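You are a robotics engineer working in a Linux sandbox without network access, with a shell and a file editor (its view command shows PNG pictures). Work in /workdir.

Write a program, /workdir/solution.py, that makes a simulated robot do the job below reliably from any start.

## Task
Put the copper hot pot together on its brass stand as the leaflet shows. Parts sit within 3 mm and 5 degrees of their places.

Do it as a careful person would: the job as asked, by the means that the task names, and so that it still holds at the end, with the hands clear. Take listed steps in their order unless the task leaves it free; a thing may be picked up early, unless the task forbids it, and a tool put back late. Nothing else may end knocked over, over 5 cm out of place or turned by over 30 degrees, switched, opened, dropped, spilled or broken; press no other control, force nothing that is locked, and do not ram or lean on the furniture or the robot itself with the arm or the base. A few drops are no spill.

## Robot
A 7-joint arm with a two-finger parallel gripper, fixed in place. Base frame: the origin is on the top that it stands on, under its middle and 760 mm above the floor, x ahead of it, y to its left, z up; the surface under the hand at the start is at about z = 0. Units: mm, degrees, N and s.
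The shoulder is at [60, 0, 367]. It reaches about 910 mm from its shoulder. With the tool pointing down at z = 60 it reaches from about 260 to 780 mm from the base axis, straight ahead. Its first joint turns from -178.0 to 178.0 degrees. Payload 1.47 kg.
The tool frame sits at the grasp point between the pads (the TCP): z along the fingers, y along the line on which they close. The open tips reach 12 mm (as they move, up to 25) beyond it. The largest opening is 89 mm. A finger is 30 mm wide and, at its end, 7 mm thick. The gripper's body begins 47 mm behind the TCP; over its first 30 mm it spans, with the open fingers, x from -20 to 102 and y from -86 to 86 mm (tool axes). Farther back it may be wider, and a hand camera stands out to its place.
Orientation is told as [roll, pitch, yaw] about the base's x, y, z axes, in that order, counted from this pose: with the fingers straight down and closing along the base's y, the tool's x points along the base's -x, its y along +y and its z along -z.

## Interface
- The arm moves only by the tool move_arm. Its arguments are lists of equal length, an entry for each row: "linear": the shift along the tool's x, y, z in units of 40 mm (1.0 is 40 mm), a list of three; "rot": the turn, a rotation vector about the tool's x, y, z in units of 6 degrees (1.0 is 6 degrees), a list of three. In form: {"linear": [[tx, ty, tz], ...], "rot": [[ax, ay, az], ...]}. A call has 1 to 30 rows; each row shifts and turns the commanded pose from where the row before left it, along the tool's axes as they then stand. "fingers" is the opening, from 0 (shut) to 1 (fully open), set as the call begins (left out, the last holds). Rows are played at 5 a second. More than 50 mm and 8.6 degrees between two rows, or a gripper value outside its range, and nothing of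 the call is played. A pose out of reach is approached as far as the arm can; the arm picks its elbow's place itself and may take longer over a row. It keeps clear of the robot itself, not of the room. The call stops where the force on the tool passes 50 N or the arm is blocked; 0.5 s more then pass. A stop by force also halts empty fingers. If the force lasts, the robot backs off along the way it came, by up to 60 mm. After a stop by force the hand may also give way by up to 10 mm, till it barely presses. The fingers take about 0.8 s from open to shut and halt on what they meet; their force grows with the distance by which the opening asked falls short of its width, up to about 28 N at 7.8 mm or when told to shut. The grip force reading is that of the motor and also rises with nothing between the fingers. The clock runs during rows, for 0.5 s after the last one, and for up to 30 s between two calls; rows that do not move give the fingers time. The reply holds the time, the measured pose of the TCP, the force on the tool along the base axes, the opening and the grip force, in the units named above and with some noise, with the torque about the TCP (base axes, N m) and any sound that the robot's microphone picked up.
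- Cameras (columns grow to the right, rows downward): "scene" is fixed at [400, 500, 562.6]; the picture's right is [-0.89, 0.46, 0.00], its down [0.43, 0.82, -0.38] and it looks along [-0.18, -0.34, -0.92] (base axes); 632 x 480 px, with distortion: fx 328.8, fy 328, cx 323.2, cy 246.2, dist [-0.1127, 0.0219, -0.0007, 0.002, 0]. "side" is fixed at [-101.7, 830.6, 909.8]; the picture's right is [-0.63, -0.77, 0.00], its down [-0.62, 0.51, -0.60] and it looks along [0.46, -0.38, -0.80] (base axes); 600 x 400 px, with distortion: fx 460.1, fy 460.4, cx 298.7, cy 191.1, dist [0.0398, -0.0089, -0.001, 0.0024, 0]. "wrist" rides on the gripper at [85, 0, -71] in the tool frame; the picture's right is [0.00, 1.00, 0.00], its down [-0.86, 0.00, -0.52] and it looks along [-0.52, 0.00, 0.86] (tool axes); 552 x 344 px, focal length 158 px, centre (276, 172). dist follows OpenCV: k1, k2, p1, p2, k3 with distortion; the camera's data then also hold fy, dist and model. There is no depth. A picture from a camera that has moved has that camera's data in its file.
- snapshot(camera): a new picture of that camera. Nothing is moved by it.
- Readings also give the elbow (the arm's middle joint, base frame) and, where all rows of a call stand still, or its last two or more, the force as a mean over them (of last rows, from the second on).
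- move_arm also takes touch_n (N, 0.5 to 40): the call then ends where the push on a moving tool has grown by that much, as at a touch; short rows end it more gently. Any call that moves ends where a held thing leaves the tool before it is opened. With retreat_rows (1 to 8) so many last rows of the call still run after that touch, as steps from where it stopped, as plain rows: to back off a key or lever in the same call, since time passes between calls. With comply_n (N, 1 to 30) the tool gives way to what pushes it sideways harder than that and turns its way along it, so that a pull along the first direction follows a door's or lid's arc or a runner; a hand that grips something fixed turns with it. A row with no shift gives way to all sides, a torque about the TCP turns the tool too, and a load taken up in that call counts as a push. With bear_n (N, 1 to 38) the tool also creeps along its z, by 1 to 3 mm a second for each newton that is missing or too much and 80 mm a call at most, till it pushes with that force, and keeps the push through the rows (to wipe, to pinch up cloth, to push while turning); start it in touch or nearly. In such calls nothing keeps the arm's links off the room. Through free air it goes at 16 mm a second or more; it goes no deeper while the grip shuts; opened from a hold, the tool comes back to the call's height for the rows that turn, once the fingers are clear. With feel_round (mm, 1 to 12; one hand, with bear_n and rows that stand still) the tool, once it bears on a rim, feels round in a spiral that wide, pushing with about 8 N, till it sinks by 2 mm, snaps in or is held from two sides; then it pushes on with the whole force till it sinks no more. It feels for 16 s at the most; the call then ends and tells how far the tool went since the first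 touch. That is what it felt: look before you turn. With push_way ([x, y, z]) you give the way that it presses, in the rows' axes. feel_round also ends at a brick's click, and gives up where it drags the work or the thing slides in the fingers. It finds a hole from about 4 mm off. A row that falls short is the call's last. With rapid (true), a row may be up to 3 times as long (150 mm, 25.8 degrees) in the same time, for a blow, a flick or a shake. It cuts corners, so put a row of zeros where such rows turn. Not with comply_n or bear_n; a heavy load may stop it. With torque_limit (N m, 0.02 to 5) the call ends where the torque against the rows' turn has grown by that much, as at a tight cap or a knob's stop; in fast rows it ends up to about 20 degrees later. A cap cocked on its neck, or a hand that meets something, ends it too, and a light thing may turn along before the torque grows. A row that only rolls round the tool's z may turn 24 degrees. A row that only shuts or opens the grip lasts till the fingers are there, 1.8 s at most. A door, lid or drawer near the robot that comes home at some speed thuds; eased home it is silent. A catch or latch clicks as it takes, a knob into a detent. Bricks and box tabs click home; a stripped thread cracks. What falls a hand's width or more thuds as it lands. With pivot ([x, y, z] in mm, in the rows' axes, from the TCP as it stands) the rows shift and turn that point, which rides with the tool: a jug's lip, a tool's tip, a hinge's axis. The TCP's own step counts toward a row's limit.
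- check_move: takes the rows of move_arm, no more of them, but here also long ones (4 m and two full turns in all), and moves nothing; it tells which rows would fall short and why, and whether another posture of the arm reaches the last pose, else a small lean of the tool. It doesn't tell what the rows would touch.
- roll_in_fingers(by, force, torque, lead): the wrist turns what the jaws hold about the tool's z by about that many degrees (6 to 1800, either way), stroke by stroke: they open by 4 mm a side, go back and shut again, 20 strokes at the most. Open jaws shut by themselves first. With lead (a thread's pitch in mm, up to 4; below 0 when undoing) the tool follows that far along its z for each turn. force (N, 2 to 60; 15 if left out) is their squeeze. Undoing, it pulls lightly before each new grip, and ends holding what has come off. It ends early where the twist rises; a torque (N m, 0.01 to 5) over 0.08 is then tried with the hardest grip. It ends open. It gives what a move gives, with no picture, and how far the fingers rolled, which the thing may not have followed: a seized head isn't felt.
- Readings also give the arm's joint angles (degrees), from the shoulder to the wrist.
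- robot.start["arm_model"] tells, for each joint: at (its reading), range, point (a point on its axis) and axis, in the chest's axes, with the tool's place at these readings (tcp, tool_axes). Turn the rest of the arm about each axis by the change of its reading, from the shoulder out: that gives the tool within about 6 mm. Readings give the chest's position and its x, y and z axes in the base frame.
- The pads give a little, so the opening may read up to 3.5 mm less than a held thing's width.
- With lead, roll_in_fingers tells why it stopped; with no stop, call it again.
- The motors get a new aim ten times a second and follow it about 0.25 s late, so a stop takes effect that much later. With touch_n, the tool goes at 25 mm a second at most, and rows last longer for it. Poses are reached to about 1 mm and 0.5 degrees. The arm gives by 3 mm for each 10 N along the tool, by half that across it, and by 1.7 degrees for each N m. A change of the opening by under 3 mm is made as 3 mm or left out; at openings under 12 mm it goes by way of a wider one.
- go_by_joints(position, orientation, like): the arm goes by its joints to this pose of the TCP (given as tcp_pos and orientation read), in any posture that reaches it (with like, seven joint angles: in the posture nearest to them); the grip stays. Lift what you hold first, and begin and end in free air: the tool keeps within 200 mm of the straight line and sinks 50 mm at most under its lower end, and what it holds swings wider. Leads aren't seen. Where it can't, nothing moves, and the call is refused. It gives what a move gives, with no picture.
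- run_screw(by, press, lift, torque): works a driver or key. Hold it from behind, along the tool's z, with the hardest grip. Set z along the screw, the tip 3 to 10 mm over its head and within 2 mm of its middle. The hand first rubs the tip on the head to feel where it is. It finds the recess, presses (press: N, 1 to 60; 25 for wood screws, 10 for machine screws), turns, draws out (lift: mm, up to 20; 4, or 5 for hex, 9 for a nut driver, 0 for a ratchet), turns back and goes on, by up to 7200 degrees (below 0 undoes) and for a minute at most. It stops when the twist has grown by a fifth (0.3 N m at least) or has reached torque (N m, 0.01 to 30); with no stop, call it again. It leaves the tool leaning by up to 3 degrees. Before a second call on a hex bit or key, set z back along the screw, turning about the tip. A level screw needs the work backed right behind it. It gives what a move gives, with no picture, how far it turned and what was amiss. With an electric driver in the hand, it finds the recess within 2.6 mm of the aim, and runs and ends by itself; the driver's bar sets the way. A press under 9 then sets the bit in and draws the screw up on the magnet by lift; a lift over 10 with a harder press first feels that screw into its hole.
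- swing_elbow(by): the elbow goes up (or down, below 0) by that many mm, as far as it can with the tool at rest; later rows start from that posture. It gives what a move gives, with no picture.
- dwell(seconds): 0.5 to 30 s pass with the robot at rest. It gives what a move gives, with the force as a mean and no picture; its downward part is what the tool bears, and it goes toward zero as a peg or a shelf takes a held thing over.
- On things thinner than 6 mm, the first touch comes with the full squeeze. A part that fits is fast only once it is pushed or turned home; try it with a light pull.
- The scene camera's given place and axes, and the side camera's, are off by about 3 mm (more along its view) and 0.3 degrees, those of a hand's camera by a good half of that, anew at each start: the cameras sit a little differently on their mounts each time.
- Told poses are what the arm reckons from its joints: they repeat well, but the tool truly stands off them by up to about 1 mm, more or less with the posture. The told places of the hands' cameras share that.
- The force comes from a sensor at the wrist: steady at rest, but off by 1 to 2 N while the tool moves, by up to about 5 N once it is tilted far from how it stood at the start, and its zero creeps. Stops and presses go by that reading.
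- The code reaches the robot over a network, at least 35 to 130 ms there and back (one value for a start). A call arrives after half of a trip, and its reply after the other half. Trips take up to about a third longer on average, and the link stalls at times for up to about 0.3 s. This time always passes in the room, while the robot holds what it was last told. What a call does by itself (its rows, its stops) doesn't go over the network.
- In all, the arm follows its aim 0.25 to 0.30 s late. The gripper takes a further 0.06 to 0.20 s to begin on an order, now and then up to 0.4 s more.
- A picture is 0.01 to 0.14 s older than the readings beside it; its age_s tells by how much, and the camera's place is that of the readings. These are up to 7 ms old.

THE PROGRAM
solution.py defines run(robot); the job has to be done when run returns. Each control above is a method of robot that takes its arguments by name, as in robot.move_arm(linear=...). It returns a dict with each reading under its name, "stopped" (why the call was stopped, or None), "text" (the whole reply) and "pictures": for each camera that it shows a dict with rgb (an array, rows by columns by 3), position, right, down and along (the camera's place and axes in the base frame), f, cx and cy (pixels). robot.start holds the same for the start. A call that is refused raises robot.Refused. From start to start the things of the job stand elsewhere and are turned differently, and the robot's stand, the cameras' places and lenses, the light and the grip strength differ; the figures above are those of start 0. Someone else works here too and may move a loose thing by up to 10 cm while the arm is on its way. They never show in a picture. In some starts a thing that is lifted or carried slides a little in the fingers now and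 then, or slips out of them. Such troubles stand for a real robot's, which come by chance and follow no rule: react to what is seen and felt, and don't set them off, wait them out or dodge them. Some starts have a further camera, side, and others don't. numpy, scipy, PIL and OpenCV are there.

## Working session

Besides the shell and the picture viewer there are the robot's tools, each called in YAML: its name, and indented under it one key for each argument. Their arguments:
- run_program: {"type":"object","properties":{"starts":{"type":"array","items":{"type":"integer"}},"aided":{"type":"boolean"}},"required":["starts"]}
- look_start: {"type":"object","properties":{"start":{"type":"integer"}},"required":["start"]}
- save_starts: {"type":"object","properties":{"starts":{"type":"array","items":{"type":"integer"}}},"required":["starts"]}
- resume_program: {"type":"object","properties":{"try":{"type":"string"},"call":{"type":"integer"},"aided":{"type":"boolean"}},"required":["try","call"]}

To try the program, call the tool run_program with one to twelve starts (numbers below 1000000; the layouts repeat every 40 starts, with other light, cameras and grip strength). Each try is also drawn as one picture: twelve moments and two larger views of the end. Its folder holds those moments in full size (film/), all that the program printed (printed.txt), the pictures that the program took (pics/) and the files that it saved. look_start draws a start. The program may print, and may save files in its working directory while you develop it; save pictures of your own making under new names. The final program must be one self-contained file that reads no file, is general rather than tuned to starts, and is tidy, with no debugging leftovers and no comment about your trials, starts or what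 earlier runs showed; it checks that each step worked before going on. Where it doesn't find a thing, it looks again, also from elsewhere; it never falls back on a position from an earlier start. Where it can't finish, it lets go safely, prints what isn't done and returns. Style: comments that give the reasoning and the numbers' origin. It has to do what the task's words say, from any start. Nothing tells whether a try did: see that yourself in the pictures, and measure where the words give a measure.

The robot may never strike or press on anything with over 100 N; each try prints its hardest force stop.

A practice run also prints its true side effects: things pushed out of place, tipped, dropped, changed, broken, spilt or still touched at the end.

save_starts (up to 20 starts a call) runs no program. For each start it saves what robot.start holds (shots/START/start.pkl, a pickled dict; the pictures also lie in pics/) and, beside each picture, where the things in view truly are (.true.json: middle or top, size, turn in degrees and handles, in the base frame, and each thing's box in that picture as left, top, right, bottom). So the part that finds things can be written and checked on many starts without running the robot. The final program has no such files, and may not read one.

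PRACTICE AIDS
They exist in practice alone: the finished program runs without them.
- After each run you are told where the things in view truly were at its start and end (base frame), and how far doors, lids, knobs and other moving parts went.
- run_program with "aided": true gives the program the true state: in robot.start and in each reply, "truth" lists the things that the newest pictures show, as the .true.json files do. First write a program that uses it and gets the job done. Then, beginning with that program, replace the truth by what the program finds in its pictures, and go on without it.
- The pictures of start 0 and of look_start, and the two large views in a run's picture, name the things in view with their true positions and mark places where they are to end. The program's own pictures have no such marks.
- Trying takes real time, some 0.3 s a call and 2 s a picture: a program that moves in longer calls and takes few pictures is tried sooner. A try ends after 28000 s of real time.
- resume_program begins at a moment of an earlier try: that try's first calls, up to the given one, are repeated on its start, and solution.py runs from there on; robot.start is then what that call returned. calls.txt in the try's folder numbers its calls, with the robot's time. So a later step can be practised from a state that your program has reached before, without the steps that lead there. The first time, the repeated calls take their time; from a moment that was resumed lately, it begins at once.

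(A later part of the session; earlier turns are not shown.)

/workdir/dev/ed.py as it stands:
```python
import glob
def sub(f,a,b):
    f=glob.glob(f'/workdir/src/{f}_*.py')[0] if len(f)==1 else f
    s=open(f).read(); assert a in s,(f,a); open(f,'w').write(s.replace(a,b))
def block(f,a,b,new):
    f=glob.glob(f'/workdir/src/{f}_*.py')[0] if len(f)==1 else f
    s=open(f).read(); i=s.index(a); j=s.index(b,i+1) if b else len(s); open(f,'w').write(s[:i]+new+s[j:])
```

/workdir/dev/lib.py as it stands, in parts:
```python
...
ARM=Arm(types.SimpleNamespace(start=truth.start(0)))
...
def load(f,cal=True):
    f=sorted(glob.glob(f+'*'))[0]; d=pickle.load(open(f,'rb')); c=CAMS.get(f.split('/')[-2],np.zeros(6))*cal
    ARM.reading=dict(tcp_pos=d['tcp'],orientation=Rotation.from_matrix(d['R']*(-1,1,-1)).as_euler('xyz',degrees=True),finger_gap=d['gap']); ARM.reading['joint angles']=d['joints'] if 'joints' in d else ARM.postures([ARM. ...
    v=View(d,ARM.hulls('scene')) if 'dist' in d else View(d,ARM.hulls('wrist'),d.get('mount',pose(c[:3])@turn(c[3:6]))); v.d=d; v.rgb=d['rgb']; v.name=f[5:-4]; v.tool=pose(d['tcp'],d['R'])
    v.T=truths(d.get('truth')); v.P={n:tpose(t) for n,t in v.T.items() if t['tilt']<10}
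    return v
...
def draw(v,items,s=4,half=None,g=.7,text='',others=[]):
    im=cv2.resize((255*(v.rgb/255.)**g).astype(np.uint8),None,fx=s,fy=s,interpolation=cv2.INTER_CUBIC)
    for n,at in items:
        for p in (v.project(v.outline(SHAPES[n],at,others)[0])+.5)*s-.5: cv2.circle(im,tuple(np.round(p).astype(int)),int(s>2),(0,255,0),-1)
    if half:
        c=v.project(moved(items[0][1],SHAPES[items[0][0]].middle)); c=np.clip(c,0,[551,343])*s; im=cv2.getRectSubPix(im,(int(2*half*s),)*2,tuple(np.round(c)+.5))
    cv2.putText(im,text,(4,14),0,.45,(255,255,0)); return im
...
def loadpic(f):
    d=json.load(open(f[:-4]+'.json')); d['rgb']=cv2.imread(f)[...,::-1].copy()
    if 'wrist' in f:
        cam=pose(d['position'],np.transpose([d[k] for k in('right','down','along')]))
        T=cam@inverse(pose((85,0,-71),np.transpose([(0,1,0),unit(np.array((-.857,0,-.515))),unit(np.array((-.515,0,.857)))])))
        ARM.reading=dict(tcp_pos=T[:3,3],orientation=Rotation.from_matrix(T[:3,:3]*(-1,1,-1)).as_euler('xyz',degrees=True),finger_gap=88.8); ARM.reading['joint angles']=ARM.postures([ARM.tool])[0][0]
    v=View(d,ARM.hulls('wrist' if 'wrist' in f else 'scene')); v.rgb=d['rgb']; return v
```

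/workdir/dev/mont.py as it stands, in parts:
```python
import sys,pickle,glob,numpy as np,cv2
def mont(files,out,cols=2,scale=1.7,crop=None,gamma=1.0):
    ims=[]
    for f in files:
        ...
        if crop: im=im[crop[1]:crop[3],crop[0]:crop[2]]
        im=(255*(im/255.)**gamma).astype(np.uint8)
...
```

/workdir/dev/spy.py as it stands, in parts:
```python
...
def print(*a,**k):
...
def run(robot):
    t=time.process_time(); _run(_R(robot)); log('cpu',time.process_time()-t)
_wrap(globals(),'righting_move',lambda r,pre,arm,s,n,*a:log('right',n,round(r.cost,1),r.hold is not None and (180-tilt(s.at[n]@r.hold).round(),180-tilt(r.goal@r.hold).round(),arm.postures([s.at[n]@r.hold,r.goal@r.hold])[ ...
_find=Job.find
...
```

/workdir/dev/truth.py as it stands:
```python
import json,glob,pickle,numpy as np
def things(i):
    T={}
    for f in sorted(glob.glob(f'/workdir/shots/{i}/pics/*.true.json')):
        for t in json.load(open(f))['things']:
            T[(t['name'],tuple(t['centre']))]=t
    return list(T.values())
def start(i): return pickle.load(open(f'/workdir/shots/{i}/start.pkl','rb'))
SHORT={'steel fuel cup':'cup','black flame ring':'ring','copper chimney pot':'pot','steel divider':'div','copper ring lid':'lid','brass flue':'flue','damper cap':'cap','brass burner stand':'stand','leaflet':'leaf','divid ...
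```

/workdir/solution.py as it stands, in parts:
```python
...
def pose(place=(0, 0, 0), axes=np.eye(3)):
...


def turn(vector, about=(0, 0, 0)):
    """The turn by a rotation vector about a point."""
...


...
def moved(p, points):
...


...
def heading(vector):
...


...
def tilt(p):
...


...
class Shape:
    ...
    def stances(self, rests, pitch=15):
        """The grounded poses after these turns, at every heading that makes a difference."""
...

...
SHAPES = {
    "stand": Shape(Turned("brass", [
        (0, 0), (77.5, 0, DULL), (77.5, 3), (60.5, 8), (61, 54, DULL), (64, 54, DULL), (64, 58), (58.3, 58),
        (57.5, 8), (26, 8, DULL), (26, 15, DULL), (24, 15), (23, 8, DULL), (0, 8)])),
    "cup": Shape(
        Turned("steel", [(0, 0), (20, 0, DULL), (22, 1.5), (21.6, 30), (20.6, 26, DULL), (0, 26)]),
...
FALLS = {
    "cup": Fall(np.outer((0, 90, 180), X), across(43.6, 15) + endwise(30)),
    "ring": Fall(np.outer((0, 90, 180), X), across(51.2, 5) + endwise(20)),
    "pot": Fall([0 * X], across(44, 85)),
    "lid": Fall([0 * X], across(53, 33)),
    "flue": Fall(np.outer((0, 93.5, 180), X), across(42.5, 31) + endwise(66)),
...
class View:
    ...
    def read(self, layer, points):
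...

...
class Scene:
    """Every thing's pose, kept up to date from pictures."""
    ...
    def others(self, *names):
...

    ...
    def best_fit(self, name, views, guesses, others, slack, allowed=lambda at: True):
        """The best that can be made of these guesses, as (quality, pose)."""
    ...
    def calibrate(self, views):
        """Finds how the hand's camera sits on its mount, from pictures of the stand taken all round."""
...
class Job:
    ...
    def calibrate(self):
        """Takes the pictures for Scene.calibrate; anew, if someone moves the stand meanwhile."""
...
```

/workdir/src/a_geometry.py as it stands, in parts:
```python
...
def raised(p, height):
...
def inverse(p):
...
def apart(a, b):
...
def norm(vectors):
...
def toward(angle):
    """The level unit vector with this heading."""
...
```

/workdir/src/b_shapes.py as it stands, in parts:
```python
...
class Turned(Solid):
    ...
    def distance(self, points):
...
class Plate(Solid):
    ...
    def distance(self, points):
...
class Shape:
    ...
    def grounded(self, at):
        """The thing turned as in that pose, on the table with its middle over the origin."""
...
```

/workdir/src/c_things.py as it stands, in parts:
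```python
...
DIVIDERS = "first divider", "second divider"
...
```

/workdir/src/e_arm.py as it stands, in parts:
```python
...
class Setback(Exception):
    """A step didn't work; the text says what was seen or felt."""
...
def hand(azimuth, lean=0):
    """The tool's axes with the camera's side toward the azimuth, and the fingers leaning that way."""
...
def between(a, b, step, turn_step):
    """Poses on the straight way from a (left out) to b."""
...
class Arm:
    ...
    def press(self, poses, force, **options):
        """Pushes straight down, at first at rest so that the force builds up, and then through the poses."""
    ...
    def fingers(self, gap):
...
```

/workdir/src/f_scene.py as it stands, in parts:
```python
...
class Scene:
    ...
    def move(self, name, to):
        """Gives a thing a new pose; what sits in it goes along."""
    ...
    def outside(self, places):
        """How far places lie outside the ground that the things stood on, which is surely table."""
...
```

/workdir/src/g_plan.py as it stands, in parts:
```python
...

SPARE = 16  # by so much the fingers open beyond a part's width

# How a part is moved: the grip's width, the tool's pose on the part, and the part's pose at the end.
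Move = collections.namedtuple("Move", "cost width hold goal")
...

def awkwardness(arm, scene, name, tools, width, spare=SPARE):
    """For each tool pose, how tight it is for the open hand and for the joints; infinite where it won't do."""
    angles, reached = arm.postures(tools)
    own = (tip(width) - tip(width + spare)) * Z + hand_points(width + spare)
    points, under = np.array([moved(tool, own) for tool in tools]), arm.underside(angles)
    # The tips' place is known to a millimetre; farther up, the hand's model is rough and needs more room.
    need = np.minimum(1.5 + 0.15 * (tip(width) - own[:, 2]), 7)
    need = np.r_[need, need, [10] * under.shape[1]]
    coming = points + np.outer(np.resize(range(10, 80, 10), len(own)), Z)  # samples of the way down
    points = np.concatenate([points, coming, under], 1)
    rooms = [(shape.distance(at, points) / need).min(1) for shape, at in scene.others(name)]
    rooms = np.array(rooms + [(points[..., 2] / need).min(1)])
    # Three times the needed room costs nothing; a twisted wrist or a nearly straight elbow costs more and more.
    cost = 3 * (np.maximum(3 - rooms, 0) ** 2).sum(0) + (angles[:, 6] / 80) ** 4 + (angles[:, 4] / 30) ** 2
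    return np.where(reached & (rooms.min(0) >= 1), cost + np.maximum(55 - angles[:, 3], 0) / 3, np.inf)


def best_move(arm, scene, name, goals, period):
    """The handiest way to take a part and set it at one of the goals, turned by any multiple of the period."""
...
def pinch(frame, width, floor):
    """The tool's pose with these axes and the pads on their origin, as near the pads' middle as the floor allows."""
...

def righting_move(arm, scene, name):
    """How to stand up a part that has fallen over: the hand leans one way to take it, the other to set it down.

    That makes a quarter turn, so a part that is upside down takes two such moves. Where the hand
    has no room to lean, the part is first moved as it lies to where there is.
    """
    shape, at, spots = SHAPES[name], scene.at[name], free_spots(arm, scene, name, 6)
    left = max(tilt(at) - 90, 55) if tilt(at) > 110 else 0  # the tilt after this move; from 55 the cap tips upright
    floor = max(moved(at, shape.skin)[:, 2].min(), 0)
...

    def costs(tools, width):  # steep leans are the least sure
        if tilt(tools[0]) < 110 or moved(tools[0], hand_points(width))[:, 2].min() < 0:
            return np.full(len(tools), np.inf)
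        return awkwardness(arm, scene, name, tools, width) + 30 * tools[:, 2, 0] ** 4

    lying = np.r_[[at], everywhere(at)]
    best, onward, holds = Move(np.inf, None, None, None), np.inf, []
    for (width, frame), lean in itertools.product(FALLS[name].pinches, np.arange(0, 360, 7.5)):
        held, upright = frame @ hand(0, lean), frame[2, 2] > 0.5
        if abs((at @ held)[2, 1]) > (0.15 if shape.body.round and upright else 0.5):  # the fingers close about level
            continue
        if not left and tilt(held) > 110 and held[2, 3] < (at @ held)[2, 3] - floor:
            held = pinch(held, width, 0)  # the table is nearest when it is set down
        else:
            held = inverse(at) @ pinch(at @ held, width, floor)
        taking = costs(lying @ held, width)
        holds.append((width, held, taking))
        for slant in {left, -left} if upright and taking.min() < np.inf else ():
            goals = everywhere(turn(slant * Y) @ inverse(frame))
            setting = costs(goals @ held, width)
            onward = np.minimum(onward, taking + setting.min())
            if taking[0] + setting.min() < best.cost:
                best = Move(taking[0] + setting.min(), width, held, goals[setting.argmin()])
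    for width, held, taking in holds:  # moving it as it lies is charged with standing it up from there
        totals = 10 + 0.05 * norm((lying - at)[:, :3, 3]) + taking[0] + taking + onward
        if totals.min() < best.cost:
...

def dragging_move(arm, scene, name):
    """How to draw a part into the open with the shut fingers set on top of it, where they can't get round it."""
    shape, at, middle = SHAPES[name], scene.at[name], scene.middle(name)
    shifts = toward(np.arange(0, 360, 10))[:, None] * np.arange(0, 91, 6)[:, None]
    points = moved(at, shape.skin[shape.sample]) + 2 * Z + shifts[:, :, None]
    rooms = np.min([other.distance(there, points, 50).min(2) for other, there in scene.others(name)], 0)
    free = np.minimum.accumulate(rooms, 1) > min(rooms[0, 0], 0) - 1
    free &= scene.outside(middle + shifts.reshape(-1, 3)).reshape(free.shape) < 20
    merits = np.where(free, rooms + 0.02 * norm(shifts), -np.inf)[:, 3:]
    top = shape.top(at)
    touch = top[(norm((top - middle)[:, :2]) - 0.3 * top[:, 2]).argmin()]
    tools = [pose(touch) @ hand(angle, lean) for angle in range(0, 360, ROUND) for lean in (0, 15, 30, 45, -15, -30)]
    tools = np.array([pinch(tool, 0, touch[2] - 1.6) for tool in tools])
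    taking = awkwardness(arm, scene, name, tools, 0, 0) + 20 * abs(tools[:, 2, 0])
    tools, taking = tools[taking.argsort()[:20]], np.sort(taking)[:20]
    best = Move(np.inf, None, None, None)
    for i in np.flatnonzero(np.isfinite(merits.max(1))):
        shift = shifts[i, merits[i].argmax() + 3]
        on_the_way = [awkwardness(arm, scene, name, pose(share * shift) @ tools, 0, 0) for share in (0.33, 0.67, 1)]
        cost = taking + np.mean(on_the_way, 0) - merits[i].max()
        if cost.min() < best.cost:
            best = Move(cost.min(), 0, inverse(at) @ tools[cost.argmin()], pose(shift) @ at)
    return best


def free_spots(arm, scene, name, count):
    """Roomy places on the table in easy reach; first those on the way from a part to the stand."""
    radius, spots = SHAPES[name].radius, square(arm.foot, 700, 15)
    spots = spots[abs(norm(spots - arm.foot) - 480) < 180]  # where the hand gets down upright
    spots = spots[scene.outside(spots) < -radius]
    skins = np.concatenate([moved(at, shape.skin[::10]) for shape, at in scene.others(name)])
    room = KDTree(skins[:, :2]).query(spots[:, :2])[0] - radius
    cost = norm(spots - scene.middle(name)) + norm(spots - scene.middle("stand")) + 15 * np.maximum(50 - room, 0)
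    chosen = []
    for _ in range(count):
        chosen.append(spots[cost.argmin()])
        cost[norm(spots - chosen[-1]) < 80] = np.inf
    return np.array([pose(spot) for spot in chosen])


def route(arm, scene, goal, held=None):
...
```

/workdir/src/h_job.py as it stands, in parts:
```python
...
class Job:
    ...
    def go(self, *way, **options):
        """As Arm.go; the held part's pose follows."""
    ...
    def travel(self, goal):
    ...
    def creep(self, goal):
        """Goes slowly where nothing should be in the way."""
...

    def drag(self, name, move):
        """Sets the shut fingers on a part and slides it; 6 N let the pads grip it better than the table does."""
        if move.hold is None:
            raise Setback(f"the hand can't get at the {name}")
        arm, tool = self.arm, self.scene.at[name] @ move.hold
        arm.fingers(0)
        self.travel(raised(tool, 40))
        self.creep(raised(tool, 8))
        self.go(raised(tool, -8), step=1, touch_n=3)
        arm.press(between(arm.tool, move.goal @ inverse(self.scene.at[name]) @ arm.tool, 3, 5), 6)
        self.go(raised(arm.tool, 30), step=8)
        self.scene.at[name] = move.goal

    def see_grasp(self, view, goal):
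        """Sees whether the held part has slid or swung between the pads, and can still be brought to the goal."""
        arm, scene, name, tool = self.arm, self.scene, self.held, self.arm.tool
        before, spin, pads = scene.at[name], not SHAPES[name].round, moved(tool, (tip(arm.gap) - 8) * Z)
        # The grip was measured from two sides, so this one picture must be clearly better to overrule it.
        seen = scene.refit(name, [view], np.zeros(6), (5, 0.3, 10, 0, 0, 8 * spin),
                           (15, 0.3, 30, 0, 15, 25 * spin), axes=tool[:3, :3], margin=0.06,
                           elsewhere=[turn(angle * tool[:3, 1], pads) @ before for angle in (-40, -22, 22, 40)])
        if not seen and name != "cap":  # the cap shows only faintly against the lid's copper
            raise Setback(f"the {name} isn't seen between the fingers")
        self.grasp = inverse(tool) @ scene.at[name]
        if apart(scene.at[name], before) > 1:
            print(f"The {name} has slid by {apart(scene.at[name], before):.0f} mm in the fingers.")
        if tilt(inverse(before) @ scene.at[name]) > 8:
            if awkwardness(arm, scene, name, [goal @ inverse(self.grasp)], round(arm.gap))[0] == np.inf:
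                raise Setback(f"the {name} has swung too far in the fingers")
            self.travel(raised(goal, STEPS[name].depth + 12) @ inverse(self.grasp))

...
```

View /workdir/runs/041_start341/film.png

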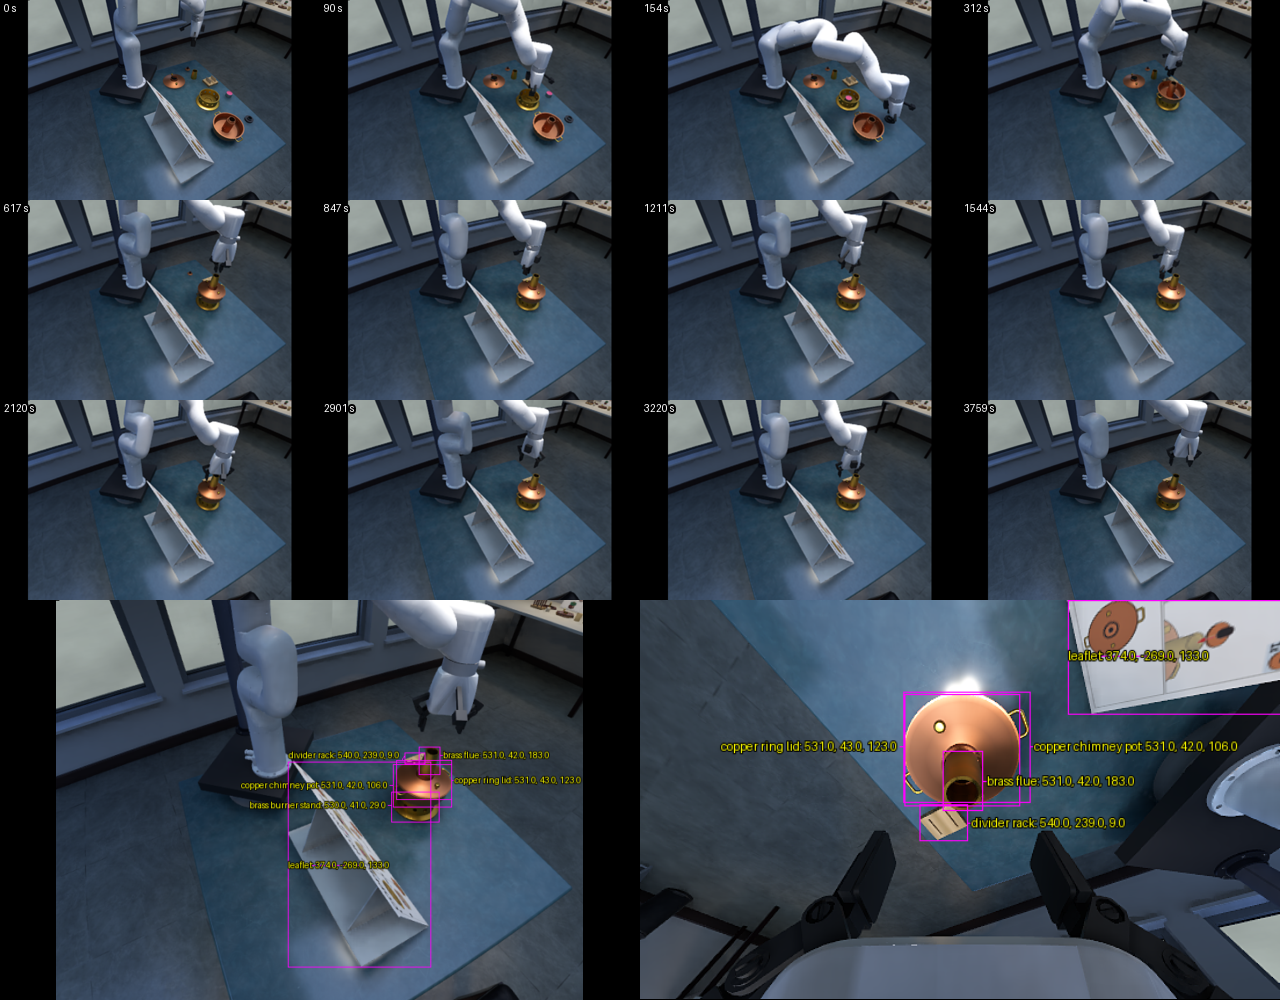

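```bash
cd /workdir; sed -n 1,47p src/c_things.py; sed -n 95,140p src/c_things.py; cat src/b_shapes.py | sed -n 60,138p; ls runs/041_start341/pics | tail -24 | grep png | tr '\n' ' '
```

```text
def box(colour, x0, x1, y0, y1, z0, z1):
    return Plate(colour, [(x0, z0), (x1, z0), (x1, z1), (x0, z1)], y1 - y0, pose(Y * (y0 + y1) / 2))


def twice(solid):
    """A solid and its twin half a turn round."""
    twin = copy.copy(solid)
    twin.at = turn(180 * Z) @ solid.at
    return solid, twin


# The kit's dimensions, measured in close pictures of it and with the fingers.
DULL = None
DIVIDER = Shape(Plate("steel", [(-26, 0), (14, 0), (26, 16.5), (26, 41), (-26, 41)], 3))
SHAPES = {
    "stand": Shape(Turned("brass", [
        (0, 0), (77.5, 0, DULL), (77.5, 3), (60.5, 8), (61, 54, DULL), (64, 54, DULL), (64, 58), (58.3, 58),
        (57.5, 8), (26, 8, DULL), (26, 15, DULL), (24, 15), (23, 8, DULL), (0, 8)])),
    "cup": Shape(
        Turned("steel", [(0, 0), (20, 0, DULL), (22, 1.5), (21.6, 30), (20.6, 26, DULL), (0, 26)]),
        Turned("pink", [(0, 26), (20.6, 26, DULL), (20.6, 28), (0, 28)])),
    "ring": Shape(Turned("black", [
        (23, 0), (26, 0), (26, 10.6), (15, 11), (15, 20), (11.5, 20), (11.5, 8), (23, 8, DULL)])),
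    "pot": Shape(
        Turned("copper", [
            (53, 0, DULL), (56, 0), (56, 8, DULL), (67, 8, DULL), (79, 26, DULL), (80, 56, DULL), (84.4, 60),
            (77.5, 60), (76.5, 28, DULL), (66, 11.5), (23, 12), (21.3, 100), (17.5, 100, DULL),
            (17.5, 112, DULL), (15, 112), (20, 8, DULL), (53, 8, DULL)]),
        *twice(Plate("brass", [
            (15, 80), (20, 80), (20, 97), (14, 103), (-14, 103), (-20, 97), (-20, 80), (-15, 80), (-15, 94),
            (-11, 98), (11, 98), (15, 94)], 2, pose(48 * Z) @ turn(90 * X)))),
    "first divider": DIVIDER,
    "second divider": DIVIDER,
    "lid": Shape(
        Turned("copper", [
            (72, 0, DULL), (75, 0), (76, 6, DULL), (82.2, 7.8), (26.8, 23.4), (27, 37), (23, 37),
            (23, 21, DULL), (72, 6, DULL)]),
        *twice(Turned("brass", [
            (0, 15), (3.5, 15, DULL), (3.5, 24, DULL), (7, 25, DULL), (7, 32), (0, 33)], pose(55 * X)))),
    "flue": Shape(Turned("brass", [(19.7, 0), (23, 0), (19, 66), (15.2, 66)])),
    "cap": Shape(
        Turned("copper", [(0, 0), (13, 0), (13.5, 8, DULL), (21, 8, DULL), (21, 10.5), (7.2, 15.3), (0, 15.3)]),
        Turned("black", [(0, 14), (7.5, 14, DULL), (7.5, 28.5), (0, 30)])),
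    "rack": Shape(box("wood", -37.5, 37.5, -45, 45, 0, 18)),
    "leaflet": Shape(Plate("paper", [(-97, 1), (-94, 0), (58, 264), (55, 265)], 420, turn(90 * Z))),
    "pedestal": Shape(box("black", -150, 145, -140, 235, 0, 100)),  # the plate that the arm stands on
}
OPEN = 89


def tip(gap):
    """How far the finger tips reach beyond the TCP: they swing on links 55 mm long."""
    return np.sqrt(55 ** 2 - (gap / 2 - 9) ** 2) - 29.7


def hand_blocks(gap):
    """The hand as blocks, each spanned between two sections (x0, x1, y0, y1, z) in the tool's axes.

    The sizes are the stated ones, filled in from pictures of the hand.
    """
    y, z = gap / 2, tip(gap)
    finger = [
        [(-16, 16, y, y + 7, z), (-16, 16, y, y + 7, z - 9)],
        [(-16, 16, y, y + 13, z - 9), (-16, 16, y, y + 14, z - 41)],
        [(-15, 15, y + 3, y + 19, z - 41), (-15, 15, y + 3, y + 22, z - 50)],
        [(-15, 15, y + 3, y + 19, z - 50), (-15, 15, 12, 36, -76)],
        [(-9, 9, y + 8, y + 22, z - 45), (-9, 9, y + 20, 0.8 * y + 51, z - 69)],
        [(-9, 9, y + 20, 0.8 * y + 51, z - 69), (-9, 9, 30, 0.7 * y + 55, -90)]]
    body = [
        [(-20, 20, -40, 40, -47), (-33, 33, -52, 52, -80)],
        [(-55, 33, -52, 52, -80), (-55, 37, -52, 52, -150)],
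        [(-40, 40, -50, 50, -150), (-40, 40, -50, 50, -210)],
        [(74, 112, -15, 15, -66), (74, 112, -15, 15, -108)],  # the camera
        [(74, 112, -10, 10, -108), (30, 60, -10, 10, -135)]]  # its strut
    return finger + [[(a, b, -d, -c, e) for a, b, c, d, e in block] for block in finger], body


@functools.cache
def hand_points(gap):
    """Points all over the hand; close together on the fingers, which come nearest to things."""
    points = []
    for blocks, spacing in zip(hand_blocks(gap), (6, 14)):
        for first, last in np.array(blocks):
            for x0, x1, y0, y1, z in np.linspace(first, last, int(abs(last[4] - first[4]) / spacing) + 2):
                xs, ys = (np.linspace(a, b, int((b - a) / spacing) + 2) for a, b in ((x0, x1), (y0, y1)))
                points += [grid(xs, [y0, y1], [z]), grid([x0, x1], ys[1:-1], [z])]
    return np.concatenate(points)


                cosine = (r0 + (r1 - r0) * (eye[2] - z0) / (z1 - z0)) / (norm(eye[:2]) + 1e-9)
                for side in (-1, 1) if abs(cosine) < 1 else ():
                    out = toward(heading(eye) + side * np.degrees(np.arccos(cosine)))
                    a, b = r0 * out + z0 * Z, r1 * out + z1 * Z
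                    yield along(a, b, spacing), b - a


class Plate(Solid):
    """An outline in (x, z) with a thickness along y."""

    def __init__(self, colour, outline, thickness, at=pose()):
        super().__init__(colour, outline, at)
        self.half = thickness / 2
        self.tabulate(self.sides)
        low, high = self.corners.min(0), self.corners.max(0)
        spans = (low[0], high[0]), (-self.half, self.half), (low[1], high[1])
        points = grid(*(np.linspace(a, b, int((b - a) / 4) + 2) for a, b in spans))
        corners = [(x, y, z) for x, z in self.corners for y in spans[1]]
        self.skin = np.r_[points[abs(self.distance(points)) < 0.5], corners]

    def distance(self, points):
        flat, across = self.flat_distance(points[..., 0], points[..., 2]), abs(points[..., 1]) - self.half
        return np.where((flat > 0) & (across > 0), np.hypot(flat, across), np.maximum(flat, across))

    def edges(self, eye, spacing):
        for (x0, z0), (x1, z1) in self.sides:
            a, b, half = x0 * X + z0 * Z, x1 * X + z1 * Z, self.half * Y
            for start, end in (a - half, b - half), (a + half, b + half), (a - half, a + half):
                yield along(start, end, spacing), end - start


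class Shape:
    """A thing's solids. Its origin is the middle of its underside, with z up."""

    def __init__(self, *solids):
        self.solids, self.round = solids, all(isinstance(s, Turned) and not s.at[:3, 3].any() for s in solids)
        fitted = len(solids) > 1 and not self.round and not solids[0].at[:3, 3].any()
        self.body, self.fittings = (Shape(solids[0]), Shape(*solids[1:])) if fitted else (self, None)
        self.skin = np.concatenate([moved(s.at, s.skin) for s in solids])
        self.colours = np.concatenate([[s.colour] * len(s.skin) for s in solids])
        self.sample = np.random.default_rng(0).permutation(len(self.skin))[:300]
        self.height, self.radius = self.skin[:, 2].max(), norm(self.skin[:, :2]).max()
        self.middle = Z * self.height / 2
        self.bound = norm(self.skin - self.middle).max()

    def distance(self, at, points, limit=30):
        """Signed distance of points from the thing at that pose, told up to a limit."""
        result = np.full(points.shape[:-1], float(limit))
        offsets = points - moved(at, self.middle)
        near = np.einsum("...i,...i", offsets, offsets) < (self.bound + limit) ** 2
        if near.any():
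            each = [s.distance(moved(inverse(at @ s.at), points[near])) for s in self.solids]
            result[near] = np.minimum(np.min(each, 0), limit)
        return result

    def grounded(self, at):
        """The thing turned as in that pose, on the table with its middle over the origin."""
        return pose(-np.r_[moved(at, self.middle)[:2], moved(at, self.skin)[:, 2].min()]) @ at

    def top(self, at):
        """The points of the skin that face up."""
        skin = moved(at, self.skin[self.sample])
        return skin[self.distance(at, skin + 3 * Z) > 1.5]

    def stances(self, rests, pitch=15):
        """The grounded poses after these turns, at every heading that makes a difference."""
        return [self.grounded(turn(angle * Z) @ turn(rest)) for rest in rests
                for angle in ([0] if self.body.round and norm(rest) % 180 == 0 else range(0, 360, pitch))]

    def edges(self, at, eye, spacing):
        points, directions = [], []
        for solid in self.solids:
            frame = at @ solid.at
            for some, direction in solid.edges(moved(inverse(frame), eye), spacing):
                points.append(moved(frame, some))
                directions.append(np.broadcast_to(unit(direction) @ frame[:3, :3].T, some.shape))
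        return np.concatenate(points), np.concatenate(directions)


966_wrist.png 969_wrist.png 971_wrist.png 974_wrist.png 976_wrist.png 979_wrist.png 982_wrist.png 985_wrist.png 990_wrist.png 993_wrist.png 996_wrist.png 999_wrist.png 
```

```bash
cd /workdir && cp solution.py /tmp/final_040.py && cp -r src /tmp/src_040 && cat > /tmp/a341.py <<'E'
exec(open('/workdir/dev/lib.py').read())
d='runs/041_start341/pics/'
fs=sorted(glob.glob(d+'*_wrist.png'),key=lambda f:int(f.split('/')[-1].split('_')[0]))
s=Scene(ARM)
def P(x,y,z,a): return pose((x,y,z))@turn(a*Z)
s.at.update(stand=P(530,41,0,0),pot=P(531,42,50,130),lid=P(531,43,104.5,129),flue=P(531,42,150,0),rack=P(540,239,0,131))
s.calibrate([loadpic(f) for f in fs[4:8]]) if 0 else 0
V=[loadpic(f) for f in fs[-10:-2]]
print([v.eye.round() for v in V])
n='cap'; R=[]
for vs in V[:4],V[4:]:
    G=[pose((480,112,z))@st for st in SHAPES[n].stances(FALLS[n].rests,30) for z in (1,)]
    m,at=s.best_fit(n,vs,G,s.others(n),(4,4,4,12,12,15)); print(m,moved(at,SHAPES[n].middle),tilt(at),heading(at[:,2])); R.append(at)
pickle.dump(R,open('/tmp/cap341.pkl','wb'))
ims=[draw(v,[(n,R[i//4])],s=3,half=55,text=str(i),others=s.others(n)) for i,v in enumerate(V)]
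cv2.imwrite('/tmp/m.png',np.vstack([np.hstack(ims[:4]),np.hstack(ims[4:])])[...,::-1])
E
python3 /tmp/a341.py
```

```text
[array([407., 156., 235.]), array([438.,  39., 328.]), array([523., 187., 328.]), array([555.,  72., 250.]), array([407., 156., 235.]), array([438.,  39., 328.]), array([524., 186., 327.]), array([555.,  71., 250.])]
0.48111745399967787 [479.93 114.03  12.76] 130.13239843492403 -67.79153718493045
0.46180355674078144 [480.35 113.84  12.89] 129.740525453936 -66.04588785972673
```

View /tmp/m.png

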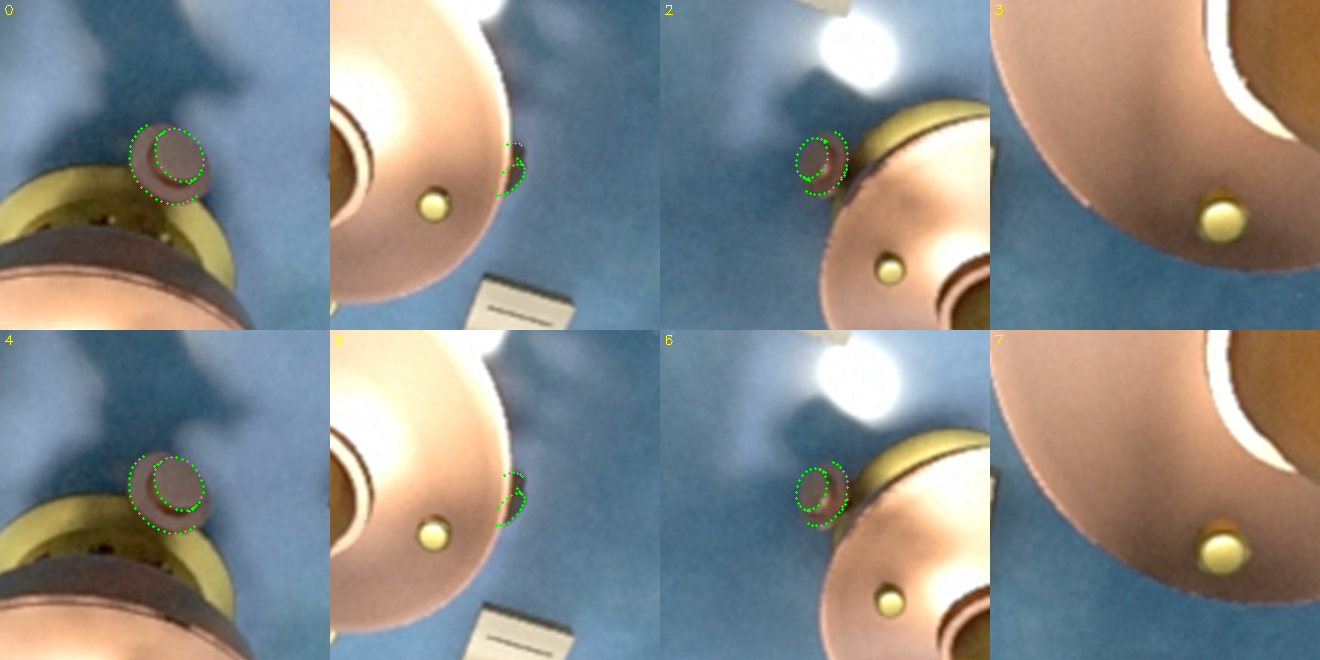

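```bash
cd /workdir && cat > /tmp/d341.py <<'E'
exec(open('/workdir/dev/lib.py').read())
from multiprocessing import Pool
def P(x,y,z,a): return pose((x,y,z))@turn(a*Z)
def sc(c=(530,41)):
    s=Scene(ARM); x,y=c
    s.at.update(stand=P(x,y,0,0),pot=P(x+1,y+1,50,130),lid=P(x+1,y+2,104.5,129),flue=P(x+1,y+1,150,0),rack=P(540,239,0,131),leaflet=P(374,-269,0,131))
    s.ground=cv2.convexHull(np.float32([(200,184),(356,380),(590,270),(810,-48),(640,-230),(500,-330),(200,-330)]))
    return s
s=sc(); n='cap'; s.at[n]=pickle.load(open('/tmp/cap341.pkl','rb'))[0]
def tell(s,n):
    r=righting_move(ARM,s,n) if tilt(s.at[n])>40 else best_move(ARM,s,n,[P(430,300,0,0)],15)
    if r.hold is not None: return 'grip'
    m=dragging_move(ARM,s,n)
    return 'NONE' if m.hold is None else f"drag{180-tilt(s.at[n]@m.hold):.0f}/{apart(m.goal,s.at[n]):.0f}"
print('341:',tell(s,n))
def one(a):
    n,rest,ang=a; s=sc(); sh=SHAPES[n]
    if n in DIVIDERS: s.at.pop('lid'); s.at.pop('flue')
    st=sh.grounded(turn(np.random.default_rng(ang).uniform(0,360)*Z)@turn(rest*X))
    for r in range(70,140):
        at=pose((530,41,0)+r*toward(ang))@st
        if SHAPES['stand'].distance(s.at['stand'],moved(at,sh.skin)).min()>0: break
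    s.at[n]=at; return f"{r}:{tell(s,n)}"
with Pool(6) as p:
    for n,rest in ('cap',124),('cap',0),('flue',93.5),('second divider',90):
        print(n,rest,*p.map(one,[(n,rest,a) for a in range(0,360,30)]))
E
time timeout 570 python3 /tmp/d341.py
```

```text
341: NONE
cap 124 87:NONE 97:NONE 97:NONE 97:NONE 85:NONE 86:NONE 95:NONE 97:NONE 88:NONE 87:NONE 87:NONE 95:NONE
cap 0 91:NONE 91:NONE 91:NONE 91:NONE 91:NONE 91:NONE 91:NONE 91:NONE 91:NONE 91:NONE 91:NONE 91:NONE
flue 93.5 105:NONE 109:NONE 110:drag45/42 106:drag45/90 89:NONE 98:NONE 98:NONE 108:NONE 89:NONE 106:drag45/90 109:grip 96:NONE
second divider 90 110:drag30/90 109:NONE 109:drag45/90 111:drag30/90 105:grip 111:drag45/78 111:drag30/90 110:NONE 104:NONE 110:drag30/90 108:drag45/90 110:drag30/90
real	6m54.146s
user	12m54.363s
sys	0m16.643s
```

```bash
cd /workdir && python3 - <<'E'
exec(open('dev/ed.py').read())
sub('g','''SPARE = 16  # by so much the fingers open beyond a part's width
''','''SPARE = 16  # by so much the fingers open beyond a part's width
BACK = pose(-80 * Z)  # drawn back like this, a leaning hand is clear of the pot's belly and handles
''')
sub('g','''def awkwardness(arm, scene, name, tools, width, spare=SPARE):
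    """For each tool pose, how tight it is for the open hand and for the joints; infinite where it won't do."""
''','''def awkwardness(arm, scene, name, tools, width, spare=SPARE, slanting=False):
    """For each tool pose, how tight it is for the open hand and for the joints; infinite where it won't do.

    The hand comes straight down; if slanting, along its fingers, and down only by the last 8 mm.
    """
''')
sub('g','''    coming = points + np.outer(np.resize(range(10, 80, 10), len(own)), Z)  # samples of the way down
''','''    steps = np.resize(range(10, 80, 10), (len(own), 1))  # samples of the way there
    coming = points + (8 * Z - steps * tools[:, None, :3, 2] if slanting else steps * Z)
''')
sub('g','''def righting_move(arm, scene, name):''','''def level_pinches(name, at):
    """A part's pinches in which the fingers close about level, each with every lean of the hand."""
    for (width, frame), lean in itertools.product(FALLS[name].pinches, np.arange(0, 360, 7.5)):
        many = SHAPES[name].body.round and frame[2, 2] > 0.5  # across a round part there is always a level one
        if abs((at @ frame)[2, 1]) <= (0.15 if many else 0.5):
            yield width, frame, frame @ hand(0, lean)


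def righting_move(arm, scene, name):''')
block('g','''    for (width, frame), lean in itertools.product(FALLS[name].pinches, np.arange(0, 360, 7.5)):
        held, upright''','        if not left and tilt(held) > 110','''    for width, frame, held in level_pinches(name, at):
''')
sub('g','if upright and taking.min() < np.inf else ()','if frame[2, 2] > 0.5 and taking.min() < np.inf else ()')
block('g','def dragging_move(arm, scene, name):','def free_spots(','''def dragging_move(arm, scene, name):
    """How to draw a part into the open where it can't be lifted, as from under the pot's belly.

    The hand comes along its fingers and pinches the part, or else sets them, shut, on top of it.
    """
    shape, at, middle = SHAPES[name], scene.at[name], scene.middle(name)
    shifts = toward(np.arange(0, 360, 10))[:, None] * np.arange(0, 91, 6)[:, None]
    points = moved(at, shape.skin[shape.sample]) + 2 * Z + shifts[:, :, None]
    rooms = np.min([other.distance(there, points, 50).min(2) for other, there in scene.others(name)], 0)
    free = np.minimum.accumulate(rooms, 1) > min(rooms[0, 0], 0) - 1
    free &= scene.outside(middle + shifts.reshape(-1, 3)).reshape(free.shape) < 20
    merits = np.where(free, rooms + 0.02 * norm(shifts), -np.inf)[:, 3:]
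    top, floor = shape.top(at), max(moved(at, shape.skin)[:, 2].min(), 0)
    touch = top[(norm((top - middle)[:, :2]) - 0.3 * top[:, 2]).argmin()]
    holds = {0: [pinch(pose(touch) @ hand(angle, lean), 0, touch[2] - 1.6)
                 for angle in ANY for lean in range(-30, 61, 15)]}
    for width, _, held in level_pinches(name, at):
        if tilt(at @ held) > 110 and name not in DIVIDERS:  # a flat sheet slides well under the fingers
            holds.setdefault(width, []).append(pinch(at @ held, width, floor))

    def costs(tools, width):
        spare = SPARE if width else 0
        return (awkwardness(arm, scene, name, tools, width, spare, slanting=True)
                + awkwardness(arm, scene, name, tools @ BACK, width, spare))

    best = Move(np.inf, None, None, None)
    for width, tools in holds.items():
        tools = np.array(tools)
        taking = costs(tools, width) + 20 * abs(tools[:, 2, 0]) + (0 if width else 60)  # a round part may roll away
        handy = [i for i in taking.argsort()[:10] if taking[i] < np.inf]
        for i in np.flatnonzero(np.isfinite(merits.max(1))) if handy else ():
            shift = shifts[i, merits[i].argmax() + 3]
            on_the_way = [costs(pose(share * shift) @ tools[handy], width) for share in (0.33, 0.67, 1)]
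            cost = taking[handy] + np.mean(on_the_way, 0) - merits[i].max()
            if cost.min() < best.cost:
                best = Move(cost.min(), width, inverse(at) @ tools[handy[cost.argmin()]], pose(shift) @ at)
    return best


''')
block('h','    def drag(self, name, move):','    def see_grasp(','''    def drag(self, name, move):
        """Draws a part into the open. Whatever happens, the hand leaves along its fingers, as it came."""
        if move.hold is None:
            raise Setback(f"the hand can't get at the {name}")
        arm, tool, shift = self.arm, self.scene.at[name] @ move.hold, move.goal @ inverse(self.scene.at[name])
        opening = move.width and move.width + SPARE
        arm.fingers(opening)
        self.travel(raised(tool, 8) @ BACK)
        self.creep(raised(tool, 8) @ BACK)
        try:
            self.creep(raised(tool, 8))
            if move.width:
                self.creep(tool)
                arm.fingers(0)
                self.go(raised(tool, 2), shift @ raised(tool, 2), step=5, touch_n=8)
            else:  # under 6 N the pads grip it better than the table does
                self.go(raised(tool, -8), step=1, touch_n=3)
                arm.press(between(arm.tool, shift @ arm.tool, 3, 5), 6)
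        finally:
            arm.fingers(opening)
            self.go(raised(arm.tool, 8), raised(arm.tool, 8) @ BACK, step=8, touch_n=12)
        self.scene.at[name] = move.goal

''')
E
python3 - <<'E'
s=open('/tmp/d341.py').read()
s=s.replace("""    r=righting_move(ARM,s,n) if tilt(s.at[n])>40 else best_move(ARM,s,n,[P(430,300,0,0)],15)
    if r.hold is not None: return 'grip'
""","    t=time.process_time()\n").replace('f"drag{180','f"w{m.width:.0f}/{time.process_time()-t:.0f}s/{180')
s=s.replace("{apart(m.goal,s.at[n]):.0f}","r{norm((moved(m.goal,SHAPES[n].middle)-s.middle('stand'))[:2]):.0f}")
open('/tmp/d341.py','w').write(s)
E
time OMP_NUM_THREADS=1 timeout 570 python3 /tmp/d341.py; awk 'length>120' src/*.py
```

```text
341: w42/2s/27/r178
cap 124 87:NONE 97:NONE 97:w0/1s/45/r153 97:w0/2s/45/r143 85:w0/1s/60/r174 86:NONE 95:NONE 97:NONE 88:w0/1s/60/r146 87:w0/1s/60/r153 87:w0/1s/60/r145 95:w0/1s/45/r152
cap 0 91:NONE 91:NONE 91:w42/3s/38/r139 91:w42/3s/30/r148 91:w42/3s/38/r180 91:w42/3s/38/r164 91:w42/3s/37/r139 91:NONE 91:w42/4s/30/r148 91:w42/4s/38/r181 91:w42/4s/38/r157 91:w42/3s/30/r148
flue 93.5 105:w42/1s/27/r138 109:NONE 110:w0/2s/30/r193 106:w0/1s/30/r150 89:w66/1s/30/r176 98:w66/2s/45/r88 98:NONE 108:w42/1s/26/r154 89:NONE 106:w42/2s/34/r178 109:w42/2s/26/r187 96:w66/1s/23/r169
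second divider 90 110:w0/1s/15/r173 109:w0/1s/45/r158 109:w0/1s/30/r153 111:w0/1s/30/r155 105:w0/1s/30/r194 111:w0/1s/30/r165 111:w0/1s/30/r165 110:w0/1s/30/r154 104:w0/1s/30/r168 110:w0/1s/30/r200 108:w0/1s/30/r186 110:w0/1s/30/r164
real	0m41.869s
user	1m15.221s
sys	0m4.325s
```

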